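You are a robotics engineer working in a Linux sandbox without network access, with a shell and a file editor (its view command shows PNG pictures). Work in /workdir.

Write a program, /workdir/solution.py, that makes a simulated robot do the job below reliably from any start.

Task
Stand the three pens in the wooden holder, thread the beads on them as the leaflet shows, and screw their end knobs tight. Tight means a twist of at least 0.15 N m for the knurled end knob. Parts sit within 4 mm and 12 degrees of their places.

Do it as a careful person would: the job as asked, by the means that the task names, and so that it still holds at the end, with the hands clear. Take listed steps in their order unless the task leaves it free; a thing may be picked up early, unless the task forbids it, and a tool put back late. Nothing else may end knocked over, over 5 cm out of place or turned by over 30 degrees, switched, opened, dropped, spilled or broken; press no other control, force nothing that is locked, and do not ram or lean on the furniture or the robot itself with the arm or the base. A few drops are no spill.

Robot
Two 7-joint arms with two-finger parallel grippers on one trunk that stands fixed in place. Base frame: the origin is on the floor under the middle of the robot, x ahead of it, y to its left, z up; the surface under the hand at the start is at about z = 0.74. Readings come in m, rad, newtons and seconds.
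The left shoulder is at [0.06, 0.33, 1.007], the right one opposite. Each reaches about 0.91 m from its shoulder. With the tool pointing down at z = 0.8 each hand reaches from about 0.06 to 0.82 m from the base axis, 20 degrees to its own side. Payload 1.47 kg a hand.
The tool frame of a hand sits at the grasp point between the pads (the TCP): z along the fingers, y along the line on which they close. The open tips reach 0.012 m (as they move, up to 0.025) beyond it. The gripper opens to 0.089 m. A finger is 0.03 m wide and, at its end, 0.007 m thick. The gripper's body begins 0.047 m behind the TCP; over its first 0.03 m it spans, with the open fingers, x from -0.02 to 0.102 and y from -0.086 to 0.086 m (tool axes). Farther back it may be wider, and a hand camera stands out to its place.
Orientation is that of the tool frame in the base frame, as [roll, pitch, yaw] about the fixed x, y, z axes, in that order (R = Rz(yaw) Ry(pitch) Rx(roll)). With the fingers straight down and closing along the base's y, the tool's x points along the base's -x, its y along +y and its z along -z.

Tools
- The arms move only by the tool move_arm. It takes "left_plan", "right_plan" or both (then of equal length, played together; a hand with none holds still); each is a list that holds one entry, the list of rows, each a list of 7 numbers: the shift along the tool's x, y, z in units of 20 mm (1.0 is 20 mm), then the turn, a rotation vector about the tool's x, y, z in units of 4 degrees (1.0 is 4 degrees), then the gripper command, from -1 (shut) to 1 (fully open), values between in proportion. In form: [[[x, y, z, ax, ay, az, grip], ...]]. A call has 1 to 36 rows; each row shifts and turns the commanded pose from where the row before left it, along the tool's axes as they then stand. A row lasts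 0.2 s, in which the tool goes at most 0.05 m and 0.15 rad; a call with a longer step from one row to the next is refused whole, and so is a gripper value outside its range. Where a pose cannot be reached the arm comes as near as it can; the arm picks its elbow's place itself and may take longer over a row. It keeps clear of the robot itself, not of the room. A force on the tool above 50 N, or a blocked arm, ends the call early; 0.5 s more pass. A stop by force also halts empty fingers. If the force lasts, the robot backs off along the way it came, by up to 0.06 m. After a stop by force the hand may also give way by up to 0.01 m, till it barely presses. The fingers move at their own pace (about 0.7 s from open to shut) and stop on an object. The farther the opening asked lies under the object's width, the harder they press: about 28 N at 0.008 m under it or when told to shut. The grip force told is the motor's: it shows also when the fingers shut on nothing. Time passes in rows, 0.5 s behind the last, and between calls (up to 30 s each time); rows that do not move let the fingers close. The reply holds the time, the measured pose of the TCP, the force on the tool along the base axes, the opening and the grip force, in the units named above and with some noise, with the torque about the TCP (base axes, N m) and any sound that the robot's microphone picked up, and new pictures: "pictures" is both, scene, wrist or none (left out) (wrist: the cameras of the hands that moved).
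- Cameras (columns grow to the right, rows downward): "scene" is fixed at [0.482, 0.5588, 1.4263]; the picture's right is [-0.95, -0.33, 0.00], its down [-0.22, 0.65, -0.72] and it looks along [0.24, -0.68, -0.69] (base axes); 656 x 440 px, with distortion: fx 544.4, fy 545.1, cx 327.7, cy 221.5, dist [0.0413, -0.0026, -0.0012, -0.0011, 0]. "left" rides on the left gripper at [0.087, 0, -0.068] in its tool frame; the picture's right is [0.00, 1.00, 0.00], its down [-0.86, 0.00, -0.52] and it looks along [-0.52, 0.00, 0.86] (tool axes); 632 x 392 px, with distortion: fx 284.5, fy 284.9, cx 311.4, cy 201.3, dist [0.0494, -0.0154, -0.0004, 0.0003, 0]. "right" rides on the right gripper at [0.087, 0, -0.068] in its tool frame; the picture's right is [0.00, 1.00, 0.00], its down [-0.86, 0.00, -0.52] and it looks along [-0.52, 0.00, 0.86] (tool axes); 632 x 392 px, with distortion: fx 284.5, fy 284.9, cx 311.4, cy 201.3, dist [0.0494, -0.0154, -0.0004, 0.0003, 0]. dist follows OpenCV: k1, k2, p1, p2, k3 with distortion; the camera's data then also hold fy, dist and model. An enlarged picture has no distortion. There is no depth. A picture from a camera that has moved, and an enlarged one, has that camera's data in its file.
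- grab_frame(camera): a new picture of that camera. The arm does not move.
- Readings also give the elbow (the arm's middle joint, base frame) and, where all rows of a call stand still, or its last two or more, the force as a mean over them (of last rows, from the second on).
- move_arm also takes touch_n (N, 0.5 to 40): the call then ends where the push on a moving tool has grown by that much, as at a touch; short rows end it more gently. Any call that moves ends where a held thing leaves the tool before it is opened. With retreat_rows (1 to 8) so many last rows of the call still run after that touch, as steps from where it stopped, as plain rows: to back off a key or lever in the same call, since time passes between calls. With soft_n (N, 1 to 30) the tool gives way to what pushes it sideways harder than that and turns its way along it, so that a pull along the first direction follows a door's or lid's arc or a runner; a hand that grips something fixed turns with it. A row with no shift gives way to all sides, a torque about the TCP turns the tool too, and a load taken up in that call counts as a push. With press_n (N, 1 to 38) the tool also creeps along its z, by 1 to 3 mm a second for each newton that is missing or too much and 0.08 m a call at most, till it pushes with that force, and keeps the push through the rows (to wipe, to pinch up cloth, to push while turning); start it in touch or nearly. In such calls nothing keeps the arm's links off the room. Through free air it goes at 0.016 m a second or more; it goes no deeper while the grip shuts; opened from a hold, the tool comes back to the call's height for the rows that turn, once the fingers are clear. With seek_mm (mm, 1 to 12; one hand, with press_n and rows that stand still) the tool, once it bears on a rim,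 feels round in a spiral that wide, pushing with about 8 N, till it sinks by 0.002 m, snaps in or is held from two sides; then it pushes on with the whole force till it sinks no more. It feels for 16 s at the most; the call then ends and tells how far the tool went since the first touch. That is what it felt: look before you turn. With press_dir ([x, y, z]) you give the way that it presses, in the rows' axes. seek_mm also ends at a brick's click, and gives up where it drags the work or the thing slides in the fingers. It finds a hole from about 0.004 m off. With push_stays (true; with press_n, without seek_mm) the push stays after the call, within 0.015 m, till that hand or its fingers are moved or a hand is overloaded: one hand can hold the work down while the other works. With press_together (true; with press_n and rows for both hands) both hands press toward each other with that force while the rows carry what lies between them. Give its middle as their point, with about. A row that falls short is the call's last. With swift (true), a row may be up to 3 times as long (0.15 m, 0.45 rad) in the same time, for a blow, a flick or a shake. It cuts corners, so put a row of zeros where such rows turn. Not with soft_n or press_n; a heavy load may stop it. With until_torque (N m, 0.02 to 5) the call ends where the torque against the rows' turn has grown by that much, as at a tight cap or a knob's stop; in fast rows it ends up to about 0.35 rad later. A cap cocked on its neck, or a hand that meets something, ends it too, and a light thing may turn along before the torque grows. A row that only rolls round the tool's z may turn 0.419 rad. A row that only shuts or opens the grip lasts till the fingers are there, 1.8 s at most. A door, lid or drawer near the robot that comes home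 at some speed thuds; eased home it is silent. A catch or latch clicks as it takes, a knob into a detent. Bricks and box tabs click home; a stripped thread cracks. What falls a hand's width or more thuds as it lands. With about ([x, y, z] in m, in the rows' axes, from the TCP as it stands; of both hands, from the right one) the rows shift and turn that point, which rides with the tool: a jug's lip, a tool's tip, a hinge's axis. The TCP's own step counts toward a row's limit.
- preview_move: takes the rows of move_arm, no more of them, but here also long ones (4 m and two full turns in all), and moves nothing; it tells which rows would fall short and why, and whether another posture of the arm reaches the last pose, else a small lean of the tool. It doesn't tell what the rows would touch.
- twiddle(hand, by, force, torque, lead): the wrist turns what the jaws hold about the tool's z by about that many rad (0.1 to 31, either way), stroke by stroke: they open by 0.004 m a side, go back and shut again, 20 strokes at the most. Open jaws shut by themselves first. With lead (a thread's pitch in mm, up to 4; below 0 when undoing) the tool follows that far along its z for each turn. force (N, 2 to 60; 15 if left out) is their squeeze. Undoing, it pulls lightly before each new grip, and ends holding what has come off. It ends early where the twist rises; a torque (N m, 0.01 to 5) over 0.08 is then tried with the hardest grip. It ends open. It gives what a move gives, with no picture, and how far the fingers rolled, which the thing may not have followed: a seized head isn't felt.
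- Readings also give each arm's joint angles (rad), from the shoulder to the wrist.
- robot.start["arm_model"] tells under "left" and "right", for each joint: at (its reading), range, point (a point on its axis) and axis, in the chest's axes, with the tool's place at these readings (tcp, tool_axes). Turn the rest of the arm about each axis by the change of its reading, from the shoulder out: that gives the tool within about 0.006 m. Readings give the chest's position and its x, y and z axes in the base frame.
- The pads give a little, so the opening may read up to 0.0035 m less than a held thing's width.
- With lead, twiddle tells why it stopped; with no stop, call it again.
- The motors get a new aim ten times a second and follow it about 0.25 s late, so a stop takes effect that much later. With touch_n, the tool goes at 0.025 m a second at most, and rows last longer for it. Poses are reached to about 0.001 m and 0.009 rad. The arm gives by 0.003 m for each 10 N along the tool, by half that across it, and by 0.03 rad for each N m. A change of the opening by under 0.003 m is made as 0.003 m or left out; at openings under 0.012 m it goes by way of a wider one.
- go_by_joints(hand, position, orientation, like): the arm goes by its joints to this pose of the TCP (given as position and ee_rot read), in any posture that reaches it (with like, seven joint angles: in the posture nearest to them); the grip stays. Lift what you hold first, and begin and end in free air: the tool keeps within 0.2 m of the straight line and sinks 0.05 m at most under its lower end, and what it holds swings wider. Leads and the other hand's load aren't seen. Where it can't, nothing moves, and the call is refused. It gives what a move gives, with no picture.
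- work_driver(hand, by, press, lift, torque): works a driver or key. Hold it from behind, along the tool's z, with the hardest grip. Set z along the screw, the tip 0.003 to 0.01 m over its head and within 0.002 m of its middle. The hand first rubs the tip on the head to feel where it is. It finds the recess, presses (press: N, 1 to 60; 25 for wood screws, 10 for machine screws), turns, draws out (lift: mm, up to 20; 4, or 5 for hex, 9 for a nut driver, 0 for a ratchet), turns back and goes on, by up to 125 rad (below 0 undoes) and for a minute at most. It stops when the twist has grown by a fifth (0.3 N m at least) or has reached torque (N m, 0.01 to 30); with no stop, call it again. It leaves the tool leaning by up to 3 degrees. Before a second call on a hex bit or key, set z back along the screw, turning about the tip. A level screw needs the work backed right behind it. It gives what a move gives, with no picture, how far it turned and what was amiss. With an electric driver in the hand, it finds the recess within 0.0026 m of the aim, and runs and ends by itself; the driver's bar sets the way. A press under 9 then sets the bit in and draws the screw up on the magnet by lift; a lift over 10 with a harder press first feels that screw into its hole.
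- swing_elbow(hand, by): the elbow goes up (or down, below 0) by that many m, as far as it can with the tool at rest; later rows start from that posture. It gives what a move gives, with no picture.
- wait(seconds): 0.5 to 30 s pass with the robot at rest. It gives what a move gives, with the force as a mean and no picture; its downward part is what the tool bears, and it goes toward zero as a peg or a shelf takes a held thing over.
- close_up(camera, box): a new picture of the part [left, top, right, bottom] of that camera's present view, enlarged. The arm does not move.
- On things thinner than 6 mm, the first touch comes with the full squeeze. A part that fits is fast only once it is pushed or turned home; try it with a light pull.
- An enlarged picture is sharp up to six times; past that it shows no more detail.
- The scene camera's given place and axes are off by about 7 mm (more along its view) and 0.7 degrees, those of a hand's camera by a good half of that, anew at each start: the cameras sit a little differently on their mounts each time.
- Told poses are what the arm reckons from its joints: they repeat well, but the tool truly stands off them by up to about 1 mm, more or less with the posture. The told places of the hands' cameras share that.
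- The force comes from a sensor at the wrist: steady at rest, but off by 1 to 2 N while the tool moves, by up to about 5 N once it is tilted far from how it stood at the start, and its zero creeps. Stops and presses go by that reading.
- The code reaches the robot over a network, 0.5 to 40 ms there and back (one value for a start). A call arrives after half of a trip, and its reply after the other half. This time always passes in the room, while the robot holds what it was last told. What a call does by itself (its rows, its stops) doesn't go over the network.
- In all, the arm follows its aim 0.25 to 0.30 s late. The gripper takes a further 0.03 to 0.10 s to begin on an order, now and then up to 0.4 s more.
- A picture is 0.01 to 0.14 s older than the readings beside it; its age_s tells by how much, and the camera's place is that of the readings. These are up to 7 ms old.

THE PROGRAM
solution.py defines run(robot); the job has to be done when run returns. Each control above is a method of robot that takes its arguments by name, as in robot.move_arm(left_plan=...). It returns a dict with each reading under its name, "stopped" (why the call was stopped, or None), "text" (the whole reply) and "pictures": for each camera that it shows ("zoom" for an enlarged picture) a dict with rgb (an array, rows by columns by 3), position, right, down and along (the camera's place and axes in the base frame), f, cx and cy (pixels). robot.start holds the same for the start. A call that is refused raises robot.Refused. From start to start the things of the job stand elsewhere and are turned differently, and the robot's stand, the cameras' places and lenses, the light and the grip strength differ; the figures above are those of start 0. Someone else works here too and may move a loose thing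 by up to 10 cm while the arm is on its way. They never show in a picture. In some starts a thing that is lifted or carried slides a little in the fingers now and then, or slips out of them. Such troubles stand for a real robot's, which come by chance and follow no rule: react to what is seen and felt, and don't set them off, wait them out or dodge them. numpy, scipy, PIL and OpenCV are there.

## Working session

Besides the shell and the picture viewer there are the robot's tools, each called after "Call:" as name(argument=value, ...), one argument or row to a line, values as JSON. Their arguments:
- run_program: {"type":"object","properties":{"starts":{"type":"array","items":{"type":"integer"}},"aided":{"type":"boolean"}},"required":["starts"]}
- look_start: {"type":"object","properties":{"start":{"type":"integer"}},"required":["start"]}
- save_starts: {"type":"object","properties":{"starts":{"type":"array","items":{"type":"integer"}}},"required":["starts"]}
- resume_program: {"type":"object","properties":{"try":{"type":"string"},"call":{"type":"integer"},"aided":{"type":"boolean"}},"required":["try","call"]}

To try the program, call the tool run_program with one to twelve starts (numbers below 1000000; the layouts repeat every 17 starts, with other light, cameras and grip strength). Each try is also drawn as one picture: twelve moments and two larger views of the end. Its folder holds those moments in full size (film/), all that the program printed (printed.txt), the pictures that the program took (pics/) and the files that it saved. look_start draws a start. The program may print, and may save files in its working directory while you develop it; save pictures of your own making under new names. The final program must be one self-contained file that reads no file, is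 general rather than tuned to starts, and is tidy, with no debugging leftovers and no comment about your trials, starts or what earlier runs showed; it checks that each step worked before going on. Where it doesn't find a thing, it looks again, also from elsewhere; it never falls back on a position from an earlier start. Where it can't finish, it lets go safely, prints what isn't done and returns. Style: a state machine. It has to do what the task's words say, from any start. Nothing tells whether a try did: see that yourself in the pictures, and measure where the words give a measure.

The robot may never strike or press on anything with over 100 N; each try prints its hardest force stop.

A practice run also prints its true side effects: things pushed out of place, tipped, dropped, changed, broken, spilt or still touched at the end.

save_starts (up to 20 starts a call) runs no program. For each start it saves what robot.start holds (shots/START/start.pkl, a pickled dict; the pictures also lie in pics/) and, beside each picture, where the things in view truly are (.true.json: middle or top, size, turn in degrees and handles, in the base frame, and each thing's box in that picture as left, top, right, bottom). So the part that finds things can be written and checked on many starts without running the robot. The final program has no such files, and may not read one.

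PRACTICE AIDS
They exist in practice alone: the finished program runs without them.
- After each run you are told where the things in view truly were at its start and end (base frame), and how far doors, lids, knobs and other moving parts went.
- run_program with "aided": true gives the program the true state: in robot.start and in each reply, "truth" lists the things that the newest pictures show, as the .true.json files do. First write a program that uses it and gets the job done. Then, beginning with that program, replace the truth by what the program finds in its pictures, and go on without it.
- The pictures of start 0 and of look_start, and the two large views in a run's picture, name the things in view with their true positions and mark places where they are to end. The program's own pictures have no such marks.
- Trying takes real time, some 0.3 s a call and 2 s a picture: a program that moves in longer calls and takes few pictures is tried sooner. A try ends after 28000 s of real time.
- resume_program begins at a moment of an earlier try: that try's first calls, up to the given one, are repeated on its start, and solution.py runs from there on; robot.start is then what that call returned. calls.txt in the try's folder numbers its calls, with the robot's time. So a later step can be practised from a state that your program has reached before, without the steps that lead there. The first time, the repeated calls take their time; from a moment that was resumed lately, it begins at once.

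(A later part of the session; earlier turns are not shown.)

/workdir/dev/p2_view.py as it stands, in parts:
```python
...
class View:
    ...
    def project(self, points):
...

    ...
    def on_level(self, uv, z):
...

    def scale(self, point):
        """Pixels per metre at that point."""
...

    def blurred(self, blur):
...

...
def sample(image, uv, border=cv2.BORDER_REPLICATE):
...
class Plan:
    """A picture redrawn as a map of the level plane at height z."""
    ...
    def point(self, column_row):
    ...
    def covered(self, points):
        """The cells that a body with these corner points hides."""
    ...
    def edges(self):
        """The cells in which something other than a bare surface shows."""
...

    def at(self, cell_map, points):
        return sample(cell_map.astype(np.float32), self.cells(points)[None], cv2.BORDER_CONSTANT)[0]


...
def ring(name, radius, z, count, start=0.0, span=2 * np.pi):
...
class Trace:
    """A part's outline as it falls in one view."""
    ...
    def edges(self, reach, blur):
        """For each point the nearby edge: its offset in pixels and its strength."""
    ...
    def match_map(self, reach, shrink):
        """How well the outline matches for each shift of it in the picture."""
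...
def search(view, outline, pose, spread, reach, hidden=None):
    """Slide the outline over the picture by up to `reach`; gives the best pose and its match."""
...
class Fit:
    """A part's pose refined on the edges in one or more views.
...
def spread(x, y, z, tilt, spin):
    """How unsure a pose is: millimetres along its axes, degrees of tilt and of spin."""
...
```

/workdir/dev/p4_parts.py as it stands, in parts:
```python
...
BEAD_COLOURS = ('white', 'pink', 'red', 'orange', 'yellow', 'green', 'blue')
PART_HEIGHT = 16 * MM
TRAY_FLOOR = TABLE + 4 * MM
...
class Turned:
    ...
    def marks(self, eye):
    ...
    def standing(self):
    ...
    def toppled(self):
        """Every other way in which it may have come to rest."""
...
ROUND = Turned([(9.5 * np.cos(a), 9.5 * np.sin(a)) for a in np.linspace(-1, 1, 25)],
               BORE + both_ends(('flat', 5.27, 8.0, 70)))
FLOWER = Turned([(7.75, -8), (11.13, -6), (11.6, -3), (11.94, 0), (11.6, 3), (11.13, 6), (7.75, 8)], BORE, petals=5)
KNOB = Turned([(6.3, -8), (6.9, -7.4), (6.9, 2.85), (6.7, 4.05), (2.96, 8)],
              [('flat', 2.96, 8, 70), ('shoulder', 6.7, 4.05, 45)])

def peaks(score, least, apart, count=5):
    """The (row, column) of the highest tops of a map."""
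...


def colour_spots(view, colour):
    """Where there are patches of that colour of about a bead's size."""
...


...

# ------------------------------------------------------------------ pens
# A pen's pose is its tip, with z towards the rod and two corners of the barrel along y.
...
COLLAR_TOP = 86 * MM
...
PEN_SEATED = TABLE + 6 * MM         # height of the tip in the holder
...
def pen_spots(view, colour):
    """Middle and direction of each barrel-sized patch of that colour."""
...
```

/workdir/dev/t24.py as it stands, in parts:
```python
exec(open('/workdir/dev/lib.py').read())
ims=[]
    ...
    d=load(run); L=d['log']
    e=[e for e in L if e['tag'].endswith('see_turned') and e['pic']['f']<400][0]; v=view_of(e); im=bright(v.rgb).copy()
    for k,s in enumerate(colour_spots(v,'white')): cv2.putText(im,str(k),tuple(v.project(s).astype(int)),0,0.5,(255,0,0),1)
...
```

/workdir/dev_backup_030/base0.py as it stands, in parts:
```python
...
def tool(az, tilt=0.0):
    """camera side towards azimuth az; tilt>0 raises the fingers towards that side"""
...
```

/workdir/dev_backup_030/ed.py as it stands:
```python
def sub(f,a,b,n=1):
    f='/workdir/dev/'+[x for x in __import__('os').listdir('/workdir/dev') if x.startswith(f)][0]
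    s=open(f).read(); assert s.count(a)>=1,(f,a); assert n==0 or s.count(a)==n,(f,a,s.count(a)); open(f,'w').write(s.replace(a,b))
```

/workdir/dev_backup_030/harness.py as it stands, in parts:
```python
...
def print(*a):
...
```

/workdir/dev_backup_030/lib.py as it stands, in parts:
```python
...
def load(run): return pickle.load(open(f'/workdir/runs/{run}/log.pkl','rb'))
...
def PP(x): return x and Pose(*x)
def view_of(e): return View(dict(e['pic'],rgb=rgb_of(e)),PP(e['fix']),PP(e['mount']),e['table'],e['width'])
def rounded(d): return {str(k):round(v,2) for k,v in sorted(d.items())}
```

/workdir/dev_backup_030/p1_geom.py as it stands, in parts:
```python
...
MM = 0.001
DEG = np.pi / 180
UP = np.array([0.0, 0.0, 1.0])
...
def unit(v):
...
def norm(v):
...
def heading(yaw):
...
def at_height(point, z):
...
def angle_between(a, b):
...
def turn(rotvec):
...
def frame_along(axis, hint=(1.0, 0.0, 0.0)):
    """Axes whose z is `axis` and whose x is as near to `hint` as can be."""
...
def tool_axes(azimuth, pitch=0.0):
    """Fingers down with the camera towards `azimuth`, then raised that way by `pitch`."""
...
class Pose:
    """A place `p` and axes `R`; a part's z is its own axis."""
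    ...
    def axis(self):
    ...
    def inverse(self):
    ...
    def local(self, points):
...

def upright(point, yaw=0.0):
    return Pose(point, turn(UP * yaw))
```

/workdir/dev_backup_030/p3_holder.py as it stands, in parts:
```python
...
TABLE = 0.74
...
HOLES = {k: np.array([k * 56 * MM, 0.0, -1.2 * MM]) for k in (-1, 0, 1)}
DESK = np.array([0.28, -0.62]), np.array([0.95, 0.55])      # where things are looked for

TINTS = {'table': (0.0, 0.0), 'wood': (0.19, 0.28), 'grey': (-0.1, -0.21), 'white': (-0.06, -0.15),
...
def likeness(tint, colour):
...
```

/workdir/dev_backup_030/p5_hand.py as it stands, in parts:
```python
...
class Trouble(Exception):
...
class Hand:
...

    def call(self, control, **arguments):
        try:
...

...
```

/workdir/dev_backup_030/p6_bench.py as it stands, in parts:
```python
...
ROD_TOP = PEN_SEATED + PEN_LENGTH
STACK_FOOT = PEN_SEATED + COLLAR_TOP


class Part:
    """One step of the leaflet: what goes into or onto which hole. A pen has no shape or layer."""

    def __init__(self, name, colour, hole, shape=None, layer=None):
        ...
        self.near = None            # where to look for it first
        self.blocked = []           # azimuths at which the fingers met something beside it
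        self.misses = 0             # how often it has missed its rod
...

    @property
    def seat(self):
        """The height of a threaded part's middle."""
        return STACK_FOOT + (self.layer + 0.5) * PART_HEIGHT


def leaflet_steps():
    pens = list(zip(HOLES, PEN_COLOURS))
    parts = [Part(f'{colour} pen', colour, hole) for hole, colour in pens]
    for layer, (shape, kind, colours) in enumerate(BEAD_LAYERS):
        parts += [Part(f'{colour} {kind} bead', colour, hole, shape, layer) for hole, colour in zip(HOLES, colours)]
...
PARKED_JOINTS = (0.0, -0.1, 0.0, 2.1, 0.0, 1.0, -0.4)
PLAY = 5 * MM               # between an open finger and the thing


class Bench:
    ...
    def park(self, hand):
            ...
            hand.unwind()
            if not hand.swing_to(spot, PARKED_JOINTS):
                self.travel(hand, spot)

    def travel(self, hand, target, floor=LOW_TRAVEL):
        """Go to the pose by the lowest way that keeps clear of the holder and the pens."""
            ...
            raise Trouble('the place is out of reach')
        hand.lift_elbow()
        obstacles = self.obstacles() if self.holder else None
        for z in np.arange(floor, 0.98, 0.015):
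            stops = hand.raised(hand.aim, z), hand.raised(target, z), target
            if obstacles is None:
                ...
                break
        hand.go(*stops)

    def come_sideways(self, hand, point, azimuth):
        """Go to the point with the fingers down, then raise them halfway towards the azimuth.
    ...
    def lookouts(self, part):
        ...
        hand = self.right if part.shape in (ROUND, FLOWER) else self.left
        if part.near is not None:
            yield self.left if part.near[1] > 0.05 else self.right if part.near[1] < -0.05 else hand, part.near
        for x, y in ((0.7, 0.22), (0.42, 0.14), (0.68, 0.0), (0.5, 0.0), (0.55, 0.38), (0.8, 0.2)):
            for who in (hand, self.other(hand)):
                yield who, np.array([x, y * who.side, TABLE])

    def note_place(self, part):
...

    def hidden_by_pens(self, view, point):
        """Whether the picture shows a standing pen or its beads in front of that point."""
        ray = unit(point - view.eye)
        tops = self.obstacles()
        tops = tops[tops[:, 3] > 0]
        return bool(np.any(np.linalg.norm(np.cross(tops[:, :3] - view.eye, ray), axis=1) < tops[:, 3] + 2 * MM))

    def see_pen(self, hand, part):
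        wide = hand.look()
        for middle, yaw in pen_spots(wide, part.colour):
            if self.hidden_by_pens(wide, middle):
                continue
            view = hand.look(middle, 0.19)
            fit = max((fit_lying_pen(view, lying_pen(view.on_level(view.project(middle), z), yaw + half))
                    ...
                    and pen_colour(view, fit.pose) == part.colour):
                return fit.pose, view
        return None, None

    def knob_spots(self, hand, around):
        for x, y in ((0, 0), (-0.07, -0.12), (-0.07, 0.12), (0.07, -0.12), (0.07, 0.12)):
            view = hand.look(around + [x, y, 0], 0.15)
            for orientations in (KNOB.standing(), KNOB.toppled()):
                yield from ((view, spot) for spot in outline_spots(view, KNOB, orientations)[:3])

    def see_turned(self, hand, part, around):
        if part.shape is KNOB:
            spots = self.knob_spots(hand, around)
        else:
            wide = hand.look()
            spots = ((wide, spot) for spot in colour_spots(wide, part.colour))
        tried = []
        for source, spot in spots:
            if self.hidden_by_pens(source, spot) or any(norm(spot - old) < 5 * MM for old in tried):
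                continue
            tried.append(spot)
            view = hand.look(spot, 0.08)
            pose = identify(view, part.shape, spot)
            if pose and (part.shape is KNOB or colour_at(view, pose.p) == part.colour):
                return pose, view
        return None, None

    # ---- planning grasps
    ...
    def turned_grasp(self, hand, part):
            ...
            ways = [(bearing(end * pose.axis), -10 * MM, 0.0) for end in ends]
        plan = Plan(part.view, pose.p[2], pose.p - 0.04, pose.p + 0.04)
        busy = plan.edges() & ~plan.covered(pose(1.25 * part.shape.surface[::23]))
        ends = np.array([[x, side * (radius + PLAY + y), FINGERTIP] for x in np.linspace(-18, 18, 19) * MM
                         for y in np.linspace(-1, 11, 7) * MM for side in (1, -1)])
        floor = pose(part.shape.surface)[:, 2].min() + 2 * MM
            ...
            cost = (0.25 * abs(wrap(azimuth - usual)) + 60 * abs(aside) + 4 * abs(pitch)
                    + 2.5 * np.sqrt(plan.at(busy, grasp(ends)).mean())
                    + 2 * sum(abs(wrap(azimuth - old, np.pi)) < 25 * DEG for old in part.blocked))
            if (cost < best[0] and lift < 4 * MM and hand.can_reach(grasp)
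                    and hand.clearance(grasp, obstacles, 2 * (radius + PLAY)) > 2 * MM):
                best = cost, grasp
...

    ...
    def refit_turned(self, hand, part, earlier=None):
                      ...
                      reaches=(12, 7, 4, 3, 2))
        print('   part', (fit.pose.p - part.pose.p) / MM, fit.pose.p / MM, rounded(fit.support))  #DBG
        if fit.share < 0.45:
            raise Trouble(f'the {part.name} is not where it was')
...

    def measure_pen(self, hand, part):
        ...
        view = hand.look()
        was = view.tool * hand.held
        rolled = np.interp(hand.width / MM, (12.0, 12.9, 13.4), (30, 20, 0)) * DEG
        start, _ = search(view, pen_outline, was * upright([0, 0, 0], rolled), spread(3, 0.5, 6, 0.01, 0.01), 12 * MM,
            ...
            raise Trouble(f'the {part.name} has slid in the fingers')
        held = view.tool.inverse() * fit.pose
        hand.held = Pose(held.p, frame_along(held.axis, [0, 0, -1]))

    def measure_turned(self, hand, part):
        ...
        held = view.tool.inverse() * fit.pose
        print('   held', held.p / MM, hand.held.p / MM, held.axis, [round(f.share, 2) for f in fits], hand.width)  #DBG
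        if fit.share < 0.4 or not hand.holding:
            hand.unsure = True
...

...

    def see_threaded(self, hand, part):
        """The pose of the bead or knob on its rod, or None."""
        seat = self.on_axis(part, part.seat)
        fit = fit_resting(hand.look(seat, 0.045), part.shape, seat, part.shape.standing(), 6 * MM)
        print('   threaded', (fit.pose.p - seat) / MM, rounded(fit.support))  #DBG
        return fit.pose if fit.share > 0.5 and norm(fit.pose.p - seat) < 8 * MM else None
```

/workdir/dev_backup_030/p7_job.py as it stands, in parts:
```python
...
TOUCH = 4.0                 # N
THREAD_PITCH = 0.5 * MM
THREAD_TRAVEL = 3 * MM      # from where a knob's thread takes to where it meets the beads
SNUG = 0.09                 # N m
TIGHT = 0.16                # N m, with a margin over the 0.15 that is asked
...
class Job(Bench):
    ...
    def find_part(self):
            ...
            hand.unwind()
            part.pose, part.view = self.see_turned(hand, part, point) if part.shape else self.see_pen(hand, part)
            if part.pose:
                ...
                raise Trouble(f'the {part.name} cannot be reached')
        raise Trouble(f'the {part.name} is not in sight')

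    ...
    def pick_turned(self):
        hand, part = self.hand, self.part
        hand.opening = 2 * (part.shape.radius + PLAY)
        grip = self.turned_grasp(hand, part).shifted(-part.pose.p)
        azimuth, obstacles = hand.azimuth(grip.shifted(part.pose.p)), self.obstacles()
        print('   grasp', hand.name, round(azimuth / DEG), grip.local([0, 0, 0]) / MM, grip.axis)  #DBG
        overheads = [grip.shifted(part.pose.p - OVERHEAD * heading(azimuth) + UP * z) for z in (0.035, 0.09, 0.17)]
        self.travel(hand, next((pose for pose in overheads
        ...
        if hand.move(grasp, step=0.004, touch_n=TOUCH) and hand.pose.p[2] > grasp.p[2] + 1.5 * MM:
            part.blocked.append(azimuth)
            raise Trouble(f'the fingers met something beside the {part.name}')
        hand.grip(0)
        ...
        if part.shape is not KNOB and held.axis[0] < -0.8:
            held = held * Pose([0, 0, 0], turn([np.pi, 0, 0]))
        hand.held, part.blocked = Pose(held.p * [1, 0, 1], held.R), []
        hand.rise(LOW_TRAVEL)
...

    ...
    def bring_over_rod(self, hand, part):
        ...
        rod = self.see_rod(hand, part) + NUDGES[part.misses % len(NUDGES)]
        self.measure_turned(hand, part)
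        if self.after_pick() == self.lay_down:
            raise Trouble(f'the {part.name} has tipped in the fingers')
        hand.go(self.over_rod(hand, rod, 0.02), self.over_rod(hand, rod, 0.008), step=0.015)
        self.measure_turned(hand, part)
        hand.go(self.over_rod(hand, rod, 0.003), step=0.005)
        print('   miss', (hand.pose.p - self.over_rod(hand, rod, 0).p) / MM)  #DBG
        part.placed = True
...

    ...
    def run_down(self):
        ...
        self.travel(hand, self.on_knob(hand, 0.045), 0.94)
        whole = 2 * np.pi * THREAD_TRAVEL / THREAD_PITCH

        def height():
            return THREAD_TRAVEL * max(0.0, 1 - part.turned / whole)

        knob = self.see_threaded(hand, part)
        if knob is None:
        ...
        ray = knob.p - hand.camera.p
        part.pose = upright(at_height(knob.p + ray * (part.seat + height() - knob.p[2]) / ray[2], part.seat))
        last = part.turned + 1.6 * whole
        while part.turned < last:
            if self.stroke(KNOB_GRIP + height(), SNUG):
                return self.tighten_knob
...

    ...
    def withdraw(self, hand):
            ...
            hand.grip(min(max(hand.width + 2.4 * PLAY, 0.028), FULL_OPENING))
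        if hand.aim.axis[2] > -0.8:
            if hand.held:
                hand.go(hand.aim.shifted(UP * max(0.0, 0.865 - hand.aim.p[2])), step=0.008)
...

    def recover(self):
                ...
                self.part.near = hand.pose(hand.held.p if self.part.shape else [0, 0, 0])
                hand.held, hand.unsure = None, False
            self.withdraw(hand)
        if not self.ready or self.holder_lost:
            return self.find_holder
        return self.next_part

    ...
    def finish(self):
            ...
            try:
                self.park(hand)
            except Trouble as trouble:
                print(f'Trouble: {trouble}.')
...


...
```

View /workdir/v/a.png

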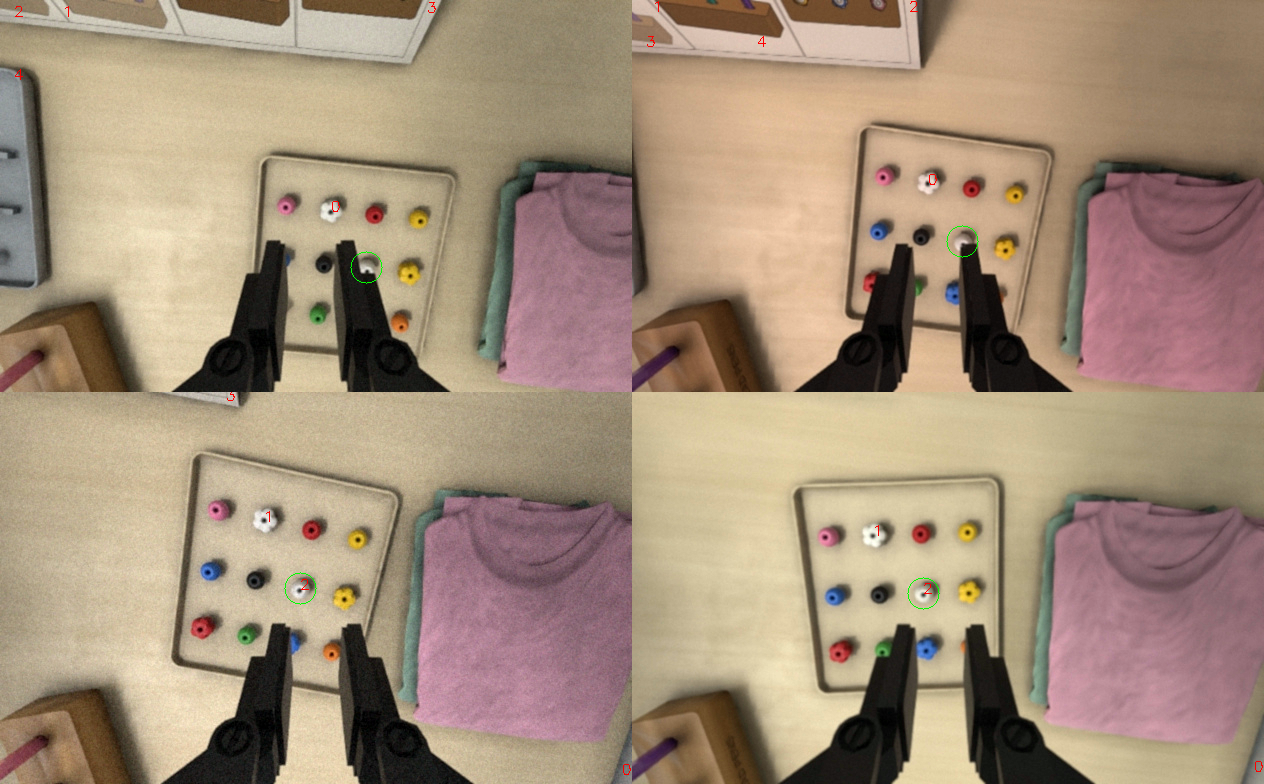

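```bash
cd /workdir && python - <<'E'
s=open('dev/p4_parts.py').read()
a=s.index('def colour_spots'); b=s.index('# ------------------------------------------------------------------ pens')
new='''def lumps(plan, cell_map, least, count):
    """The places where the map is high on a patch of about a bead's size and low all round it."""
    r = np.hypot(*np.mgrid[-11:12, -11:12]) * plan.step
    disc, around = r < 8.5 * MM, (r > 16 * MM) & (r < 22 * MM)
    kernel = (disc / disc.sum() - 2 * around / around.sum()).astype(np.float32)
    score = cv2.filter2D(np.where(plan.seen, cell_map, 0.15).astype(np.float32), -1, kernel)
    spots = [plan.point(top[::-1]) for top in peaks(score * plan.seen, least, 11, 3 * count)]
    return [spot for spot in spots if within_reach(spot)][:count]


def likely_spots(view, colour):
    """Where a part of that colour may lie: patches of the colour, then small things not unlike it."""
    plan = Plan(view, TRAY_FLOOR + 10 * MM, *DESK, step=2 * MM)
    unlike = np.linalg.norm(cv2.blur(plan.tint, (5, 5))[..., 1:] - TINTS[colour], axis=-1)
    things = [spot for spot in lumps(plan, plan.edges(), 0.2, 25) if plan.at(unlike, spot[None])[0] < 0.45]
    return (lumps(plan, likeness(plan.tint, colour), 0.15, 4) if colour in BEAD_COLOURS else []) + things[:6]


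def outline_spots(view, shape):
    """Where in an enlarged picture the standing shape's outline matches."""
    z = TRAY_FLOOR + PART_HEIGHT / 2
    middle = view.on_level(view.size / 2, z)
    shrink = int(np.clip(round(view.scale(middle) * 0.4 * MM), 1, 3))
    total, shifts = Trace(view, shape, Pose(middle)).match_map(view.size[0] / 2, shrink)
    tops = peaks(total, 0.25, int(view.scale(middle) * 16 * MM / shrink), 3)
    return [view.on_level(view.size / 2 + shifts[top[::-1]], z) for top in tops]


def fit_upright(view, shape, start, reach):
    """A fit that keeps about the height and the axis of `start`."""
    found, _ = search(view, shape, start, spread(5, 5, 5, 0.01, 0.01), reach, behind_fingers)
    poses = Pose(view.on_level(view.project(found.p), start.p[2]), start.R), start
    return max((Fit([view], shape, pose, spread(3, 3, 3, 1, 10 if shape.petals else 0.01), behind_fingers)
                for pose in poses), key=lambda fit: fit.score)


def fit_tilted(view, shape, start, reach):
    """A fit whose place is first taken from the silhouette, and its tilt from the rings inside it."""
    pose, _ = search(view, shape.silhouette, start, spread(2, 2, 3, 0.01, 0.01), reach, behind_fingers)
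    if shape.marks(pose.local(view.eye)):
        pose, _ = search(view, shape.marks, pose, spread(0.01, 0.01, 0.01, 10, 0.01), 1.5 * MM, behind_fingers)
    return Fit([view], shape, pose, spread(1.5, 1.5, 3, 5, 5 if shape.petals else 0.01), behind_fingers)


def fit_resting(view, shape, point, orientations, reach=7 * MM):
    """The best fit of a shape that rests near that point in one of these orientations."""
    fits = [(fit_upright if axes[2, 2] > 0.99 else fit_tilted)(view, shape, Pose(point, axes), reach)
            for axes in orientations]
    return max(fits, key=lambda fit: fit.score)


def fit_held(view, shape, was):
    """The best fit of a shape that was at that pose in the fingers and may have slid or tipped since."""
    tilts = [heading(way) * size * DEG for size, count in ((0, 1), (12, 8), (24, 12), (38, 12))
             for way in np.arange(count) * 2 * np.pi / count]
    fits = [fit_tilted(view, shape, Pose(was.p, turn(view.tool.R @ tilt) @ was.R), 8 * MM) for tilt in tilts]
    return max(fits, key=lambda fit: fit.score + 2 * (fit is fits[0]))


def colour_at(view, point):
    """The name of the colour of the bead at that point."""
    facing = Pose(point, frame_along(view.eye - point))
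    points = np.vstack([ring('', radius * MM, 0.0, 16)[1] for radius in (4, 5.5, 7)])
    tint = np.median(view.tint(sample(view.blurred(1.1), view.project(facing(points))[None])[0]), 0)
    likes = {colour: float(likeness(tint, colour)) for colour in BEAD_COLOURS}
    print('      tint', tint, max(likes, key=likes.get), round(max(likes.values()), 2))  #DBG
    return max(likes, key=likes.get) if max(likes.values()) > 0.001 else None


def identify(view, shape, point):
    """The pose of the part near that point if it has that shape, be it standing or toppled."""
    shapes = ROUND, FLOWER, KNOB
    fits = [(rival, fit_resting(view, rival, point, rival.standing())) for rival in shapes]
    if max(fit.match for _, fit in fits) < 0.7:
        fits += [(rival, fit_resting(view, rival, point, rival.toppled())) for rival in shapes]
    best, fit = max(fits, key=lambda pair: pair[1].score * pair[1].match)
    print('   candidate', point, [(round(f.match, 2), round(f.score)) for _, f in fits], fit.pose.p, fit.pose.axis)  #DBG
    return fit.pose if best is shape and fit.match > 0.6 and fit.count > 25 else None


'''
open('dev/p4_parts.py','w').write(s[:a]+new+s[b:])
exec(open('dev/ed.py').read())
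sub('p3',"""DESK = np.array([0.28, -0.62]), np.array([0.95, 0.55])      # where things are looked for
""","""DESK = np.array([0.28, -0.56]), np.array([0.95, 0.55])      # the part of the room that is mapped
""")
sub('p4',"""def peaks(score,""","""def within_reach(point):
    \"\"\"Whether the point is on that part of the table where a hand has room to work.\"\"\"
    return 0.3 < point[0] < 0.88 and abs(point[1]) < 0.475


def peaks(score,""")
sub('p6',"""    def knob_spots(self, hand, around):
        for x, y in ((0, 0), (-0.07, -0.12), (-0.07, 0.12), (0.07, -0.12), (0.07, 0.12)):
            view = hand.look(around + [x, y, 0], 0.15)
            for orientations in (KNOB.standing(), KNOB.toppled()):
                yield from ((view, spot) for spot in outline_spots(view, KNOB, orientations)[:3])

    def see_turned(self, hand, part, around):
        if part.shape is KNOB:
            spots = self.knob_spots(hand, around)
        else:
            wide = hand.look()
            spots = ((wide, spot) for spot in colour_spots(wide, part.colour))
        tried = []
        for source, spot in spots:
            if self.hidden_by_pens(source, spot) or any(norm(spot - old) < 5 * MM for old in tried):
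                continue
            tried.append(spot)
            view = hand.look(spot, 0.08)
            pose = identify(view, part.shape, spot)
            if pose and (part.shape is KNOB or colour_at(view, pose.p) == part.colour):
                return pose, view
        return None, None
""","""    def candidates(self, hand, part, around):
        if part.shape is KNOB:
            yield from filter(within_reach, outline_spots(hand.look(around, 0.15), KNOB))
        yield from likely_spots(hand.look(), part.colour)

    def see_turned(self, hand, part, around):
        \"\"\"Each pose at which the bead or knob seems to lie, with the picture of it.\"\"\"
        tried = []
        for spot in self.candidates(hand, part, around):
            if self.hidden_by_pens(hand.camera.p, spot) or any(norm(spot - old) < 5 * MM for old in tried):
                continue
            tried.append(spot)
            view = hand.look(spot, 0.08)
            pose = identify(view, part.shape, spot)
            if pose and (part.shape is KNOB or colour_at(view, pose.p) == part.colour):
                upside_down = part.shape is not KNOB and pose.axis[2] < 0
                yield (other_way_up(pose) if upside_down else pose), view
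""")
sub('p6',"""    def hidden_by_pens(self, view, point):
        \"\"\"Whether the picture shows a standing pen or its beads in front of that point.\"\"\"
        ray = unit(point - view.eye)
        tops = self.obstacles()
        tops = tops[tops[:, 3] > 0]
        return bool(np.any(np.linalg.norm(np.cross(tops[:, :3] - view.eye, ray), axis=1) < tops[:, 3] + 2 * MM))

    def see_pen(self, hand, part):
        wide = hand.look()
        for middle, yaw in pen_spots(wide, part.colour):
            if self.hidden_by_pens(wide, middle):
                continue
""","""    def hidden_by_pens(self, eye, point):
        \"\"\"Whether a standing pen or its beads are in front of that point.\"\"\"
        tops = self.obstacles()
        tops = tops[tops[:, 3] > 0]
        aside = np.linalg.norm(np.cross(tops[:, :3] - eye, unit(point - eye)), axis=1)
        return bool(np.any(aside < tops[:, 3] + 2 * MM))

    def see_pen(self, hand, part):
        \"\"\"Each pose at which the pen seems to lie, with the picture of it.\"\"\"
        for middle, yaw in pen_spots(hand.look(), part.colour):
            if self.hidden_by_pens(hand.camera.p, middle) or not within_reach(middle):
                continue
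""")
sub('p6',"""                return fit.pose, view
        return None, None
""","""                yield fit.pose, view
""")
sub('p1',"""def upright(point, yaw=0.0):
    return Pose(point, turn(UP * yaw))
""","""def upright(point, yaw=0.0):
    return Pose(point, turn(UP * yaw))


def other_way_up(pose):
    return pose * Pose([0, 0, 0], turn([np.pi, 0, 0]))
""")
E
cat > dev/t25.py <<'E'
exec(open('/workdir/dev/lib.py').read())
ims=[]
for run in sys.argv[1:]:
    d=load(run); L=d['log']
    e=[e for e in L if e['tag'].endswith('see_pen') and e['pic']['f']<400][-1]; v=view_of(e); im=bright(v.rgb).copy()
    sp=likely_spots(v,'grey')
    for k,s in enumerate(sp): cv2.putText(im,str(k),tuple(v.project(s).astype(int)),0,0.5,(255,0,0),1)
    K=[np.array(t['centre']) for t in e['truth'] if t['name'][:4]=='knur']
    print(run,len(sp),[[(k,round(norm((s-c)[:2])/MM,1)) for k,s in enumerate(sp) if norm(s-c)<0.012] for c in K],end=' | ')
    ims.append(im)
    out=[]
    for e in L:
        if e['tag'].endswith('see_turned') and e['pic']['f']<400:
            v=view_of(e); c=[np.array(t['centre']) for t in e['truth'] if t['name']==e['part']]; sp=likely_spots(v,e['part'].split()[0])
            out.append('%s:%s/%d'%(e['part'][:2],''.join(str(k) for k,s in enumerate(sp) if c and norm(s-c[0])<0.008),len(sp)))
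    print(*out)
tile(ims[:6],2)
E
python dev/t25.py 030_start{17,18,19,20,22,24,26,27,29,31,32}
```

```text
030_start17 6 [[(3, 8.6)], [(0, 7.2)], [(1, 7.2)]] | wh:14/10 or:0234/5 gr:01/2 re:0/4 wh:0/8 ye:03/4 ye:01/2 bl:12/3 pi:01/3
030_start18 6 [[(3, 11.4)], [], [(0, 5.8), (1, 7.6), (2, 7.1)]] | wh:13/9 or:012/3 gr:012/3 re:0/3 wh:0/7 ye:0/3 ye:01/2 bl:12/3 pi:01/3
030_start19 6 [[], [(1, 6.0)], [(0, 9.0)]] | wh:12/8 wh:0/9 or:01/2 gr:01/2 re:0/3 wh:0/7 ye:0/3 ye:012/3 bl:12/3 pi:01/4
030_start20 6 [[(0, 8.1)], [(1, 8.1)], [(2, 7.0)]] | wh:/10 wh:/10 wh:34/10 or:023/4 gr:01/2 re:0/3 wh:0/7 ye:0/3 ye:01/2 bl:12/3 pi:01/2
030_start22 6 [[], [(1, 6.7)], [(0, 8.1)]] | wh:/10 wh:/10 wh:/10 wh:/10 wh:1/10 or:02/3 gr:01/2 re:0/4 wh:0/7 ye:0/3 ye:01/2 bl:12/3 pi:01/5
030_start24 6 [[(0, 5.0)], [(1, 6.1)], []] | wh:12/8 or:02/3 gr:01/2 re:0/3 wh:0/7 ye:0/3 ye:01/2 bl:12/3 pi:01/6
030_start26 6 [[(2, 10.4)], [(0, 9.5)], [(1, 10.4)]] | wh:13/9 or:01/2 gr:01/2 re:0/3 wh:0/7 ye:0/3 ye:01/2 bl:12/3 pi:01/6
030_start27 6 [[(0, 7.3)], [(1, 9.0)], [(2, 7.6)]] | wh:04/10 or:023/4 gr:01/2 re:0/3 wh:0/7 ye:0/3 ye:01/2 bl:12/3 pi:01/3
030_start29 6 [[(0, 5.1)], [(1, 7.2)], [(2, 5.4)]] | wh:13/8 or:01/3 gr:01/2 re:0/3 wh:0/7 ye:0/3 ye:01/2 bl:12/3 pi:01/2
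030_start31 6 [[(0, 7.1)], [(1, 8.1)], [(2, 7.8)]] | wh:13/9 or:01/2 gr:01/2 re:0/3 wh:0/7 ye:0/3 ye:01/2 bl:12/3 pi:01/3
030_start32 6 [[(0, 7.1)], [(1, 9.5)], [(2, 6.7)]] | wh:134/9
```

View /workdir/v/a.png

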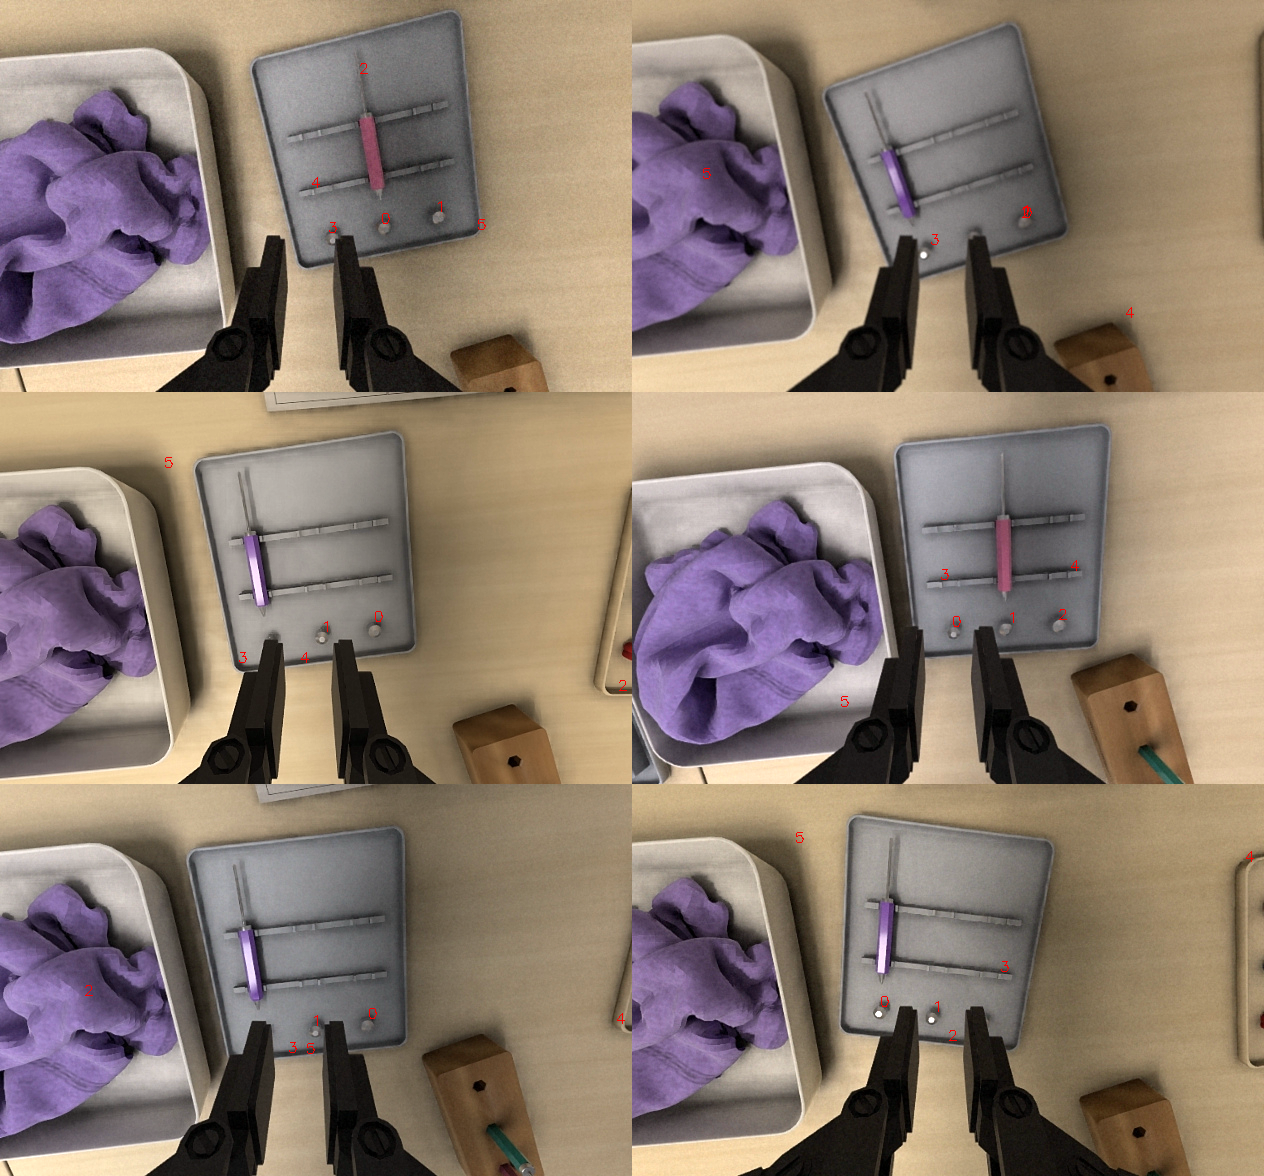

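```bash
cd /workdir && python - <<'E'
exec(open('dev/ed.py').read())
sub('p4',"fits = [(rival, fit_resting(view, rival, point, rival.standing())) for rival in shapes]","fits = [(rival, fit_resting(view, rival, point, rival.standing(), 13 * MM)) for rival in shapes]")
sub('p4',"fits += [(rival, fit_resting(view, rival, point, rival.toppled())) for rival in shapes]","fits += [(rival, fit_resting(view, rival, point, rival.toppled(), 13 * MM)) for rival in shapes]")
sub('p4',"def fit_resting(view, shape, point, orientations, reach=7 * MM):","def fit_resting(view, shape, point, orientations, reach):")
sub('p4',"def peaks(score, least, apart, count=5):","def peaks(score, least, apart, count):")
sub('p6',"any(norm(spot - old) < 5 * MM for old in tried)","any(norm(spot - old) < 8 * MM for old in tried)")
# lookouts
sub('p6',"""        if part.near is not None:
            yield self.left if part.near[1] > 0.05 else self.right if part.near[1] < -0.05 else hand, part.near
        for x, y in ((0.7, 0.22), (0.42, 0.14), (0.68, 0.0), (0.5, 0.0), (0.55, 0.38), (0.8, 0.2)):
""","""        if part.near is not None:
            x, y = np.clip(part.near[:2], (0.38, -0.32), (0.8, 0.32))
            for nearer in (0.0, 0.08):
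                yield self.left if y > 0.05 else self.right if y < -0.05 else hand, np.array([x - nearer, y, TABLE])
        for x, y in ((0.62 if part.shape else 0.7, 0.22), (0.5, 0.28), (0.36, 0.14), (0.68, 0.0), (0.5, 0.0), (0.78, 0.25)):
""")
# sharp edges for grasp planning
sub('p2',"""    def at(self, cell_map, points):""","""    def sharp_edges(self):
        \"\"\"Like `edges`, but without the soft borders of shadows.\"\"\"
        tint = cv2.GaussianBlur(self.tint, (0, 0), 0.8)
        sharp = (np.linalg.norm(tint - cv2.GaussianBlur(tint, (0, 0), 1.2), axis=-1) > 0.025) & self.seen
        return cv2.morphologyEx(sharp.astype(np.uint8), cv2.MORPH_CLOSE, np.ones((5, 5), np.uint8)) > 0

    def at(self, cell_map, points):""")
sub('p6',"""        plan = Plan(part.view, pose.p[2], pose.p - 0.04, pose.p + 0.04)
        busy = plan.edges() & ~plan.covered(pose(1.25 * part.shape.surface[::23]))
        ends = np.array([[x, side * (radius + PLAY + y), FINGERTIP] for x in np.linspace(-18, 18, 19) * MM
""","""        plan = Plan(part.view, pose.p[2], pose.p - 0.04, pose.p + 0.04, 0.5 * MM)
        busy = plan.sharp_edges() & ~plan.covered(pose(1.25 * part.shape.surface[::23]))
        ends = np.array([[x, side * (radius + PICK_PLAY + y), FINGERTIP] for x in np.linspace(-17, 17, 19) * MM
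""")
sub('p6',"+ 2.5 * np.sqrt(plan.at(busy, grasp(ends)).mean())","+ 6 * np.sqrt(plan.at(busy, grasp(ends)).mean())")
sub('p6',"hand.clearance(grasp, obstacles, 2 * (radius + PLAY)) > 2 * MM","hand.clearance(grasp, obstacles, 2 * (radius + PICK_PLAY)) > 2 * MM")
sub('p6',"""PLAY = 5 * MM               # between an open finger and the thing
""","""PLAY = 5 * MM               # between an open finger and the thing
PICK_PLAY = 3 * MM          # and where a neighbour may be near
""")
sub('p6',"self.blocked = []           # azimuths at which the fingers met something beside it","self.tried = []             # azimuths from which it could not be taken")
sub('p6',"for old in part.blocked))","for old in part.tried))")
# park, travel
sub('p6',"""            if not hand.swing_to(spot, PARKED_JOINTS):
                self.travel(hand, spot)
""","""            if not hand.swing_to(spot, PARKED_JOINTS):
                hand.roll(hand.side * hand.read('joint angles')[6])
                self.travel(hand, spot)
""")
sub('p6',"""                break
        hand.go(*stops)
""","""                break
        if abs(target.p[1]) > 0.38:
            hand.go(*stops, touch_n=10)     # so far out, a wall or a basket may be in the way
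        else:
            hand.go(*stops)
""")
# measuring
s=open('dev/p6_bench.py').read()
a=s.index("        was = view.tool * hand.held\n        fits = []"); b=s.index("        held = view.tool.inverse() * fit.pose\n        print('   held', ")
s=s[:a]+"        fit = fit_held(view, part.shape, view.tool * hand.held)\n"+s[b:]
a=s.index("    def see_threaded")
s=s[:a]+'''    def see_threaded(self, hand, part):
        """The pose of the bead or knob on its rod, or None. In doubt the hand looks from further sides."""
        seat = self.on_axis(part, part.seat + part.proud)
        aside = np.copysign(70 * DEG, hand.twist(hand.aim))
        for angle in (0.0, aside, aside):
            hand.roll(angle)
            fit = fit_resting(hand.look(seat, 0.045), part.shape, seat, part.shape.standing(), 6 * MM)
            print('   threaded', (fit.pose.p - seat) / MM, round(fit.match, 2), rounded(fit.support))  #DBG
            if fit.match > 0.55 and norm(fit.pose.p - seat) < 7 * MM:
                return fit.pose
        return None
'''
open('dev/p6_bench.py','w').write(s)
sub('p6',"[round(f.share, 2) for f in fits], hand.width)  #DBG\n        if fit.share < 0.4 or not hand.holding:","round(fit.match, 2), hand.width)  #DBG\n        if fit.match < 0.4 or not hand.holding:")
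sub('p6',"""        print('   part', (fit.pose.p - part.pose.p) / MM, fit.pose.p / MM, rounded(fit.support))  #DBG
        if fit.share < 0.45:""","""        print('   part', (fit.pose.p - part.pose.p) / MM, fit.pose.p / MM, round(fit.match, 2), rounded(fit.support))  #DBG
        if fit.match < 0.4:""")
sub('p6',"""        return STACK_FOOT + (self.layer + 0.5) * PART_HEIGHT
""","""        return STACK_FOOT + (self.layer + 0.5) * PART_HEIGHT

    @property
    def proud(self):
        \"\"\"How far a knob still is above that.\"\"\"
        return max(0.0, THREAD_TRAVEL - THREAD_PITCH * self.turned / (2 * np.pi)) if self.shape is KNOB else 0.0
""")
sub('p6',"""STACK_FOOT = PEN_SEATED + COLLAR_TOP
""","""STACK_FOOT = PEN_SEATED + COLLAR_TOP
THREAD_PITCH = 0.5 * MM
THREAD_TRAVEL = 3 * MM      # from where a knob's thread takes to where it meets the beads
""")
sub('p7',"""THREAD_PITCH = 0.5 * MM
THREAD_TRAVEL = 3 * MM      # from where a knob's thread takes to where it meets the beads
""","")
sub('p7',"""        whole = 2 * np.pi * THREAD_TRAVEL / THREAD_PITCH

        def height():
            return THREAD_TRAVEL * max(0.0, 1 - part.turned / whole)

""","")
sub('p7',"(part.seat + height() - knob.p[2])","(part.seat + part.proud - knob.p[2])")
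sub('p7',"last = part.turned + 1.6 * whole","last = part.turned + 1.6 * 2 * np.pi * THREAD_TRAVEL / THREAD_PITCH")
sub('p7',"KNOB_GRIP + height(), SNUG","KNOB_GRIP + part.proud, SNUG")
# survey
sub('p7',"""            hand.lift_elbow()
            hand.go(Pose([0.45, 0.22 * hand.side, 1.0], tool_axes(-hand.side * 90 * DEG)))
            hand.unwind()
            hand.go(Pose([0.54""","""            self.park(hand)
            hand.go(Pose([0.54""")
# find_part
s=open('dev/p7_job.py').read()
a=s.index("            part.pose, part.view = self.see_turned"); b=s.index("        raise Trouble(f'the {part.name} is not in sight')")
s=s[:a]+'''            sightings = self.see_turned(hand, part, point) if part.shape else self.see_pen(hand, part)
            for part.pose, part.view in sightings:
                for taker in (hand, self.other(hand)) if part.shape else self.hands:
                    if self.grasp_for(taker, part):
                        self.note_place(part)
                        self.use(taker)
                        return self.pick_turned if part.shape else self.pick_pen
'''+s[b:]
open('dev/p7_job.py','w').write(s)
sub('p7',"""        raise Trouble(f'the {part.name} is not in sight')""","""        self.troubles += 3
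        raise Trouble(f'the {part.name} is nowhere in sight and in reach')""")
sub('p7',"""        hand.opening = 2 * (part.shape.radius + PLAY)
        grip = self.turned_grasp""","""        hand.opening = 2 * (part.shape.radius + PICK_PLAY)
        grip = self.turned_grasp""")
sub('p7',"""        overheads = [grip""","""        part.tried.append(azimuth)
        overheads = [grip""")
sub('p7',"""            part.blocked.append(azimuth)
""","")
sub('p7',"held = held * Pose([0, 0, 0], turn([np.pi, 0, 0]))","held = other_way_up(held)")
sub('p7',"hand.held, part.blocked =","hand.held, part.tried =")
sub('p7',"""        self.measure_turned(hand, part)
        if self.after_pick() == self.lay_down:
            raise Trouble(f'the {part.name} has tipped in the fingers')
        hand.go(self.over_rod(hand, rod, 0.02), self.over_rod(hand, rod, 0.008), step=0.015)
        self.measure_turned(hand, part)
        hand.go(self.over_rod(hand, rod, 0.003), step=0.005)
""","""        for gaps, step in (((0.02, 0.008), 0.015), ((0.003,), 0.005)):
            self.measure_turned(hand, part)
            if self.after_pick() == self.lay_down:
                raise Trouble(f'the {part.name} has tipped in the fingers')
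            hand.go(*[self.over_rod(hand, rod, gap) for gap in gaps], step=step)
""")
sub('p7',"""                hand.held, hand.unsure = None, False
            self.withdraw(hand)
        if not self.ready""","""                hand.held, hand.unsure = None, False
            self.withdraw(hand)
            if self.troubles > 2 or self.other(hand).level:
                self.park(hand)
        if not self.ready""")
sub('p7',"        if hand.aim.axis[2] > -0.8:\n","        if hand.level:\n")
sub('p5',"""    def call(self, control""","""    @property
    def level(self):
        \"\"\"Whether the fingers point sideways rather than down.\"\"\"
        return self.aim.axis[2] > -0.8

    def call(self, control""")
E
cat > dev/t26.py <<'E'
exec(open('/workdir/dev/lib.py').read())
def shape_of(n): return KNOB if 'knob' in n else FLOWER if 'flower' in n else ROUND
import collections; R=collections.defaultdict(list)
for run in sys.argv[1:]:
    d=load(run); L=d['log']; parts={p.name:p for p in leaflet_steps()}; prev=None
    for i,e in enumerate(L):
        tag=e['tag'].split('/'); 
        if tag[-1]=='see_threaded':
            v=view_of(e); p=parts[e['part']]; p.turned=np.pi; seat=at_height(PP(e['holder'])(HOLES[e['hole']]),p.seat+p.proud)
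            f=fit_resting(v,p.shape,seat,p.shape.standing(),6*MM); R['thr '+tag[0]+' '+e['part'].split()[1][:3]].append((round(f.match,2),run[-2:],i,round(norm(f.pose.p-seat)/MM,1)))
            if p.layer<3:
                nx=[q for q in parts.values() if q.hole==p.hole and q.layer==p.layer+1][0]; seat=at_height(seat,nx.seat+nx.proud); f=fit_resting(v,nx.shape,seat,nx.shape.standing(),6*MM); R['false thr %d'%nx.layer].append((-round(f.match,2),run[-2:],i,round(norm(f.pose.p-seat)/MM,1)))
        if tag[-1]=='refit_turned':
            v=view_of(e); sh=shape_of(e['part']); pose=PP(e['pose']); second=L[i-1]['tag']==e['tag']
            f=fit_resting(v,sh,pose.p,[pose.R],4*MM if second else 8*MM)
            if second: f=Fit([view_of(L[i-1]),v],sh,f.pose,spread(2,2,2,0.2,5 if sh.petals else 0.01),behind_fingers,reaches=(12,7,4,3,2))
            R['refit %d %s'%(second,e['part'].split()[1][:3])].append((round(f.match,2),run[-2:],i,round(norm(f.pose.p-pose.p)/MM,1)))
        if tag[-1]=='measure_turned' and i%3==0:
            v=view_of(e); f=fit_held(v,shape_of(e['part']),v.tool*PP(e['held'])); R['held'].append((round(f.match,2),run[-2:],i,round(angle_between(f.pose.axis,(v.tool*PP(e['held'])).axis)/DEG)))
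for k in sorted(R): x=sorted(R[k]); print(k,len(x),'median',x[len(x)//2][0],'maxoff',max(a[3] for a in x),x[:4])
E
python dev/t26.py 030_start{17,18,19,20,22} > /tmp/a.txt & python dev/t26.py 030_start{24,26,27,29,31} > /tmp/b.txt; wait; cat /tmp/a.txt /tmp/b.txt | sort
```

```text
false thr 1 15 median -0.18 maxoff 7.9 [(-0.22, '26', 72, 6.3), (-0.2, '24', 61, 5.9), (-0.2, '24', 70, 7.9), (-0.19, '24', 79, 6.0)]
false thr 1 15 median -0.18 maxoff 9.1 [(-0.23, '19', 77, 6.0), (-0.21, '18', 79, 7.1), (-0.2, '17', 60, 3.5), (-0.2, '17', 78, 3.6)]
false thr 2 15 median -0.09 maxoff 6.7 [(-0.13, '19', 95, 6.5), (-0.12, '17', 105, 3.0), (-0.12, '20', 109, 3.7), (-0.11, '18', 88, 3.7)]
false thr 2 15 median -0.11 maxoff 7.9 [(-0.15, '24', 88, 5.8), (-0.14, '26', 108, 2.3), (-0.12, '24', 97, 3.3), (-0.12, '27', 105, 2.7)]
false thr 3 15 median -0.15 maxoff 8.5 [(-0.25, '17', 133, 6.7), (-0.23, '20', 127, 2.9), (-0.2, '17', 124, 8.5), (-0.19, '19', 141, 2.4)]
false thr 3 15 median -0.17 maxoff 8.6 [(-0.25, '29', 121, 1.7), (-0.21, '24', 115, 8.6), (-0.2, '26', 117, 6.6), (-0.2, '27', 114, 4.0)]
held 31 median 0.81 maxoff 2 [(0.68, '24', 165, 1), (0.69, '24', 153, 2), (0.69, '29', 120, 1), (0.71, '29', 162, 1)]
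held 45 median 0.79 maxoff 13 [(0.62, '20', 90, 0), (0.63, '20', 72, 0), (0.64, '20', 108, 0), (0.67, '18', 60, 0)]
refit 0 flo 15 median 0.89 maxoff 2.2 [(0.79, '20', 103, 0.7), (0.83, '20', 112, 1.5), (0.84, '18', 91, 0.4), (0.85, '20', 94, 1.9)]
refit 0 flo 15 median 0.9 maxoff 2.3 [(0.78, '29', 87, 0.7), (0.82, '29', 96, 1.5), (0.85, '29', 78, 1.2), (0.88, '27', 90, 0.4)]
refit 0 of 14 median 0.81 maxoff 3.4 [(0.7, '26', 151, 1.1), (0.75, '31', 154, 0.9), (0.78, '24', 149, 1.5), (0.78, '26', 139, 0.7)]
refit 0 of 21 median 0.85 maxoff 2.6 [(0.69, '17', 148, 2.6), (0.72, '17', 136, 0.8), (0.74, '17', 160, 1.4), (0.77, '18', 149, 1.2)]
refit 0 rou 30 median 0.87 maxoff 1.7 [(0.75, '29', 115, 0.5), (0.75, '29', 124, 1.0), (0.77, '29', 51, 0.4), (0.77, '29', 69, 0.9)]
refit 0 rou 31 median 0.87 maxoff 2.3 [(0.72, '18', 55, 0.2), (0.76, '20', 131, 1.2), (0.77, '20', 140, 1.1), (0.78, '18', 119, 0.3)]
refit 1 flo 15 median 0.91 maxoff 0.5 [(0.62, '18', 92, 0.0), (0.72, '20', 113, 0.5), (0.75, '19', 99, 0.5), (0.77, '22', 106, 0.4)]
refit 1 flo 15 median 0.95 maxoff 1.3 [(0.54, '29', 88, 0.6), (0.83, '24', 92, 0.4), (0.86, '31', 97, 0.4), (0.88, '26', 94, 1.3)]
refit 1 of 14 median 0.76 maxoff 1.6 [(0.32, '31', 143, 0.6), (0.49, '24', 162, 0.4), (0.61, '26', 152, 1.0), (0.65, '27', 149, 0.2)]
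refit 1 of 21 median 0.62 maxoff 4.4 [(-0.01, '22', 164, 0.3), (0.11, '19', 145, 4.4), (0.29, '18', 138, 1.4), (0.47, '17', 137, 0.3)]
refit 1 rou 30 median 0.93 maxoff 1.6 [(0.75, '29', 52, 1.1), (0.84, '29', 125, 0.6), (0.85, '26', 58, 1.5), (0.85, '26', 131, 0.1)]
refit 1 rou 31 median 0.9 maxoff 1.8 [(0.67, '22', 143, 0.0), (0.69, '22', 70, 1.6), (0.73, '20', 132, 0.1), (0.77, '20', 68, 0.4)]
thr check_part flo 15 median 0.75 maxoff 2.4 [(0.72, '22', 120, 0.7), (0.73, '17', 87, 1.5), (0.73, '19', 104, 1.5), (0.74, '17', 96, 1.5)]
thr check_part flo 15 median 0.75 maxoff 2.5 [(0.71, '26', 108, 1.3), (0.71, '29', 84, 1.0), (0.71, '31', 93, 1.2), (0.72, '27', 96, 1.9)]
thr check_part of 14 median 0.86 maxoff 4.2 [(0.77, '26', 146, 2.3), (0.81, '27', 155, 4.2), (0.83, '29', 152, 2.1), (0.84, '24', 156, 3.8)]
thr check_part of 15 median 0.84 maxoff 3.5 [(0.73, '17', 155, 2.2), (0.78, '20', 168, 2.1), (0.79, '17', 167, 2.4), (0.81, '20', 156, 1.8)]
thr check_part rou 30 median 0.7 maxoff 2.9 [(0.62, '24', 61, 1.5), (0.64, '29', 130, 2.4), (0.65, '29', 121, 2.7), (0.65, '31', 120, 2.4)]
thr check_part rou 30 median 0.71 maxoff 2.7 [(0.67, '17', 78, 1.0), (0.67, '18', 79, 1.1), (0.67, '20', 73, 2.3), (0.67, '20', 146, 2.2)]
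thr run_down of 14 median 0.81 maxoff 5.4 [(0.66, '26', 172, 2.7), (0.66, '27', 157, 5.4), (0.77, '26', 148, 2.0), (0.77, '27', 145, 3.2)]
thr run_down of 15 median 0.81 maxoff 4.0 [(0.72, '17', 169, 2.0), (0.76, '22', 188, 1.9), (0.77, '17', 145, 2.3), (0.77, '17', 157, 2.4)]
```

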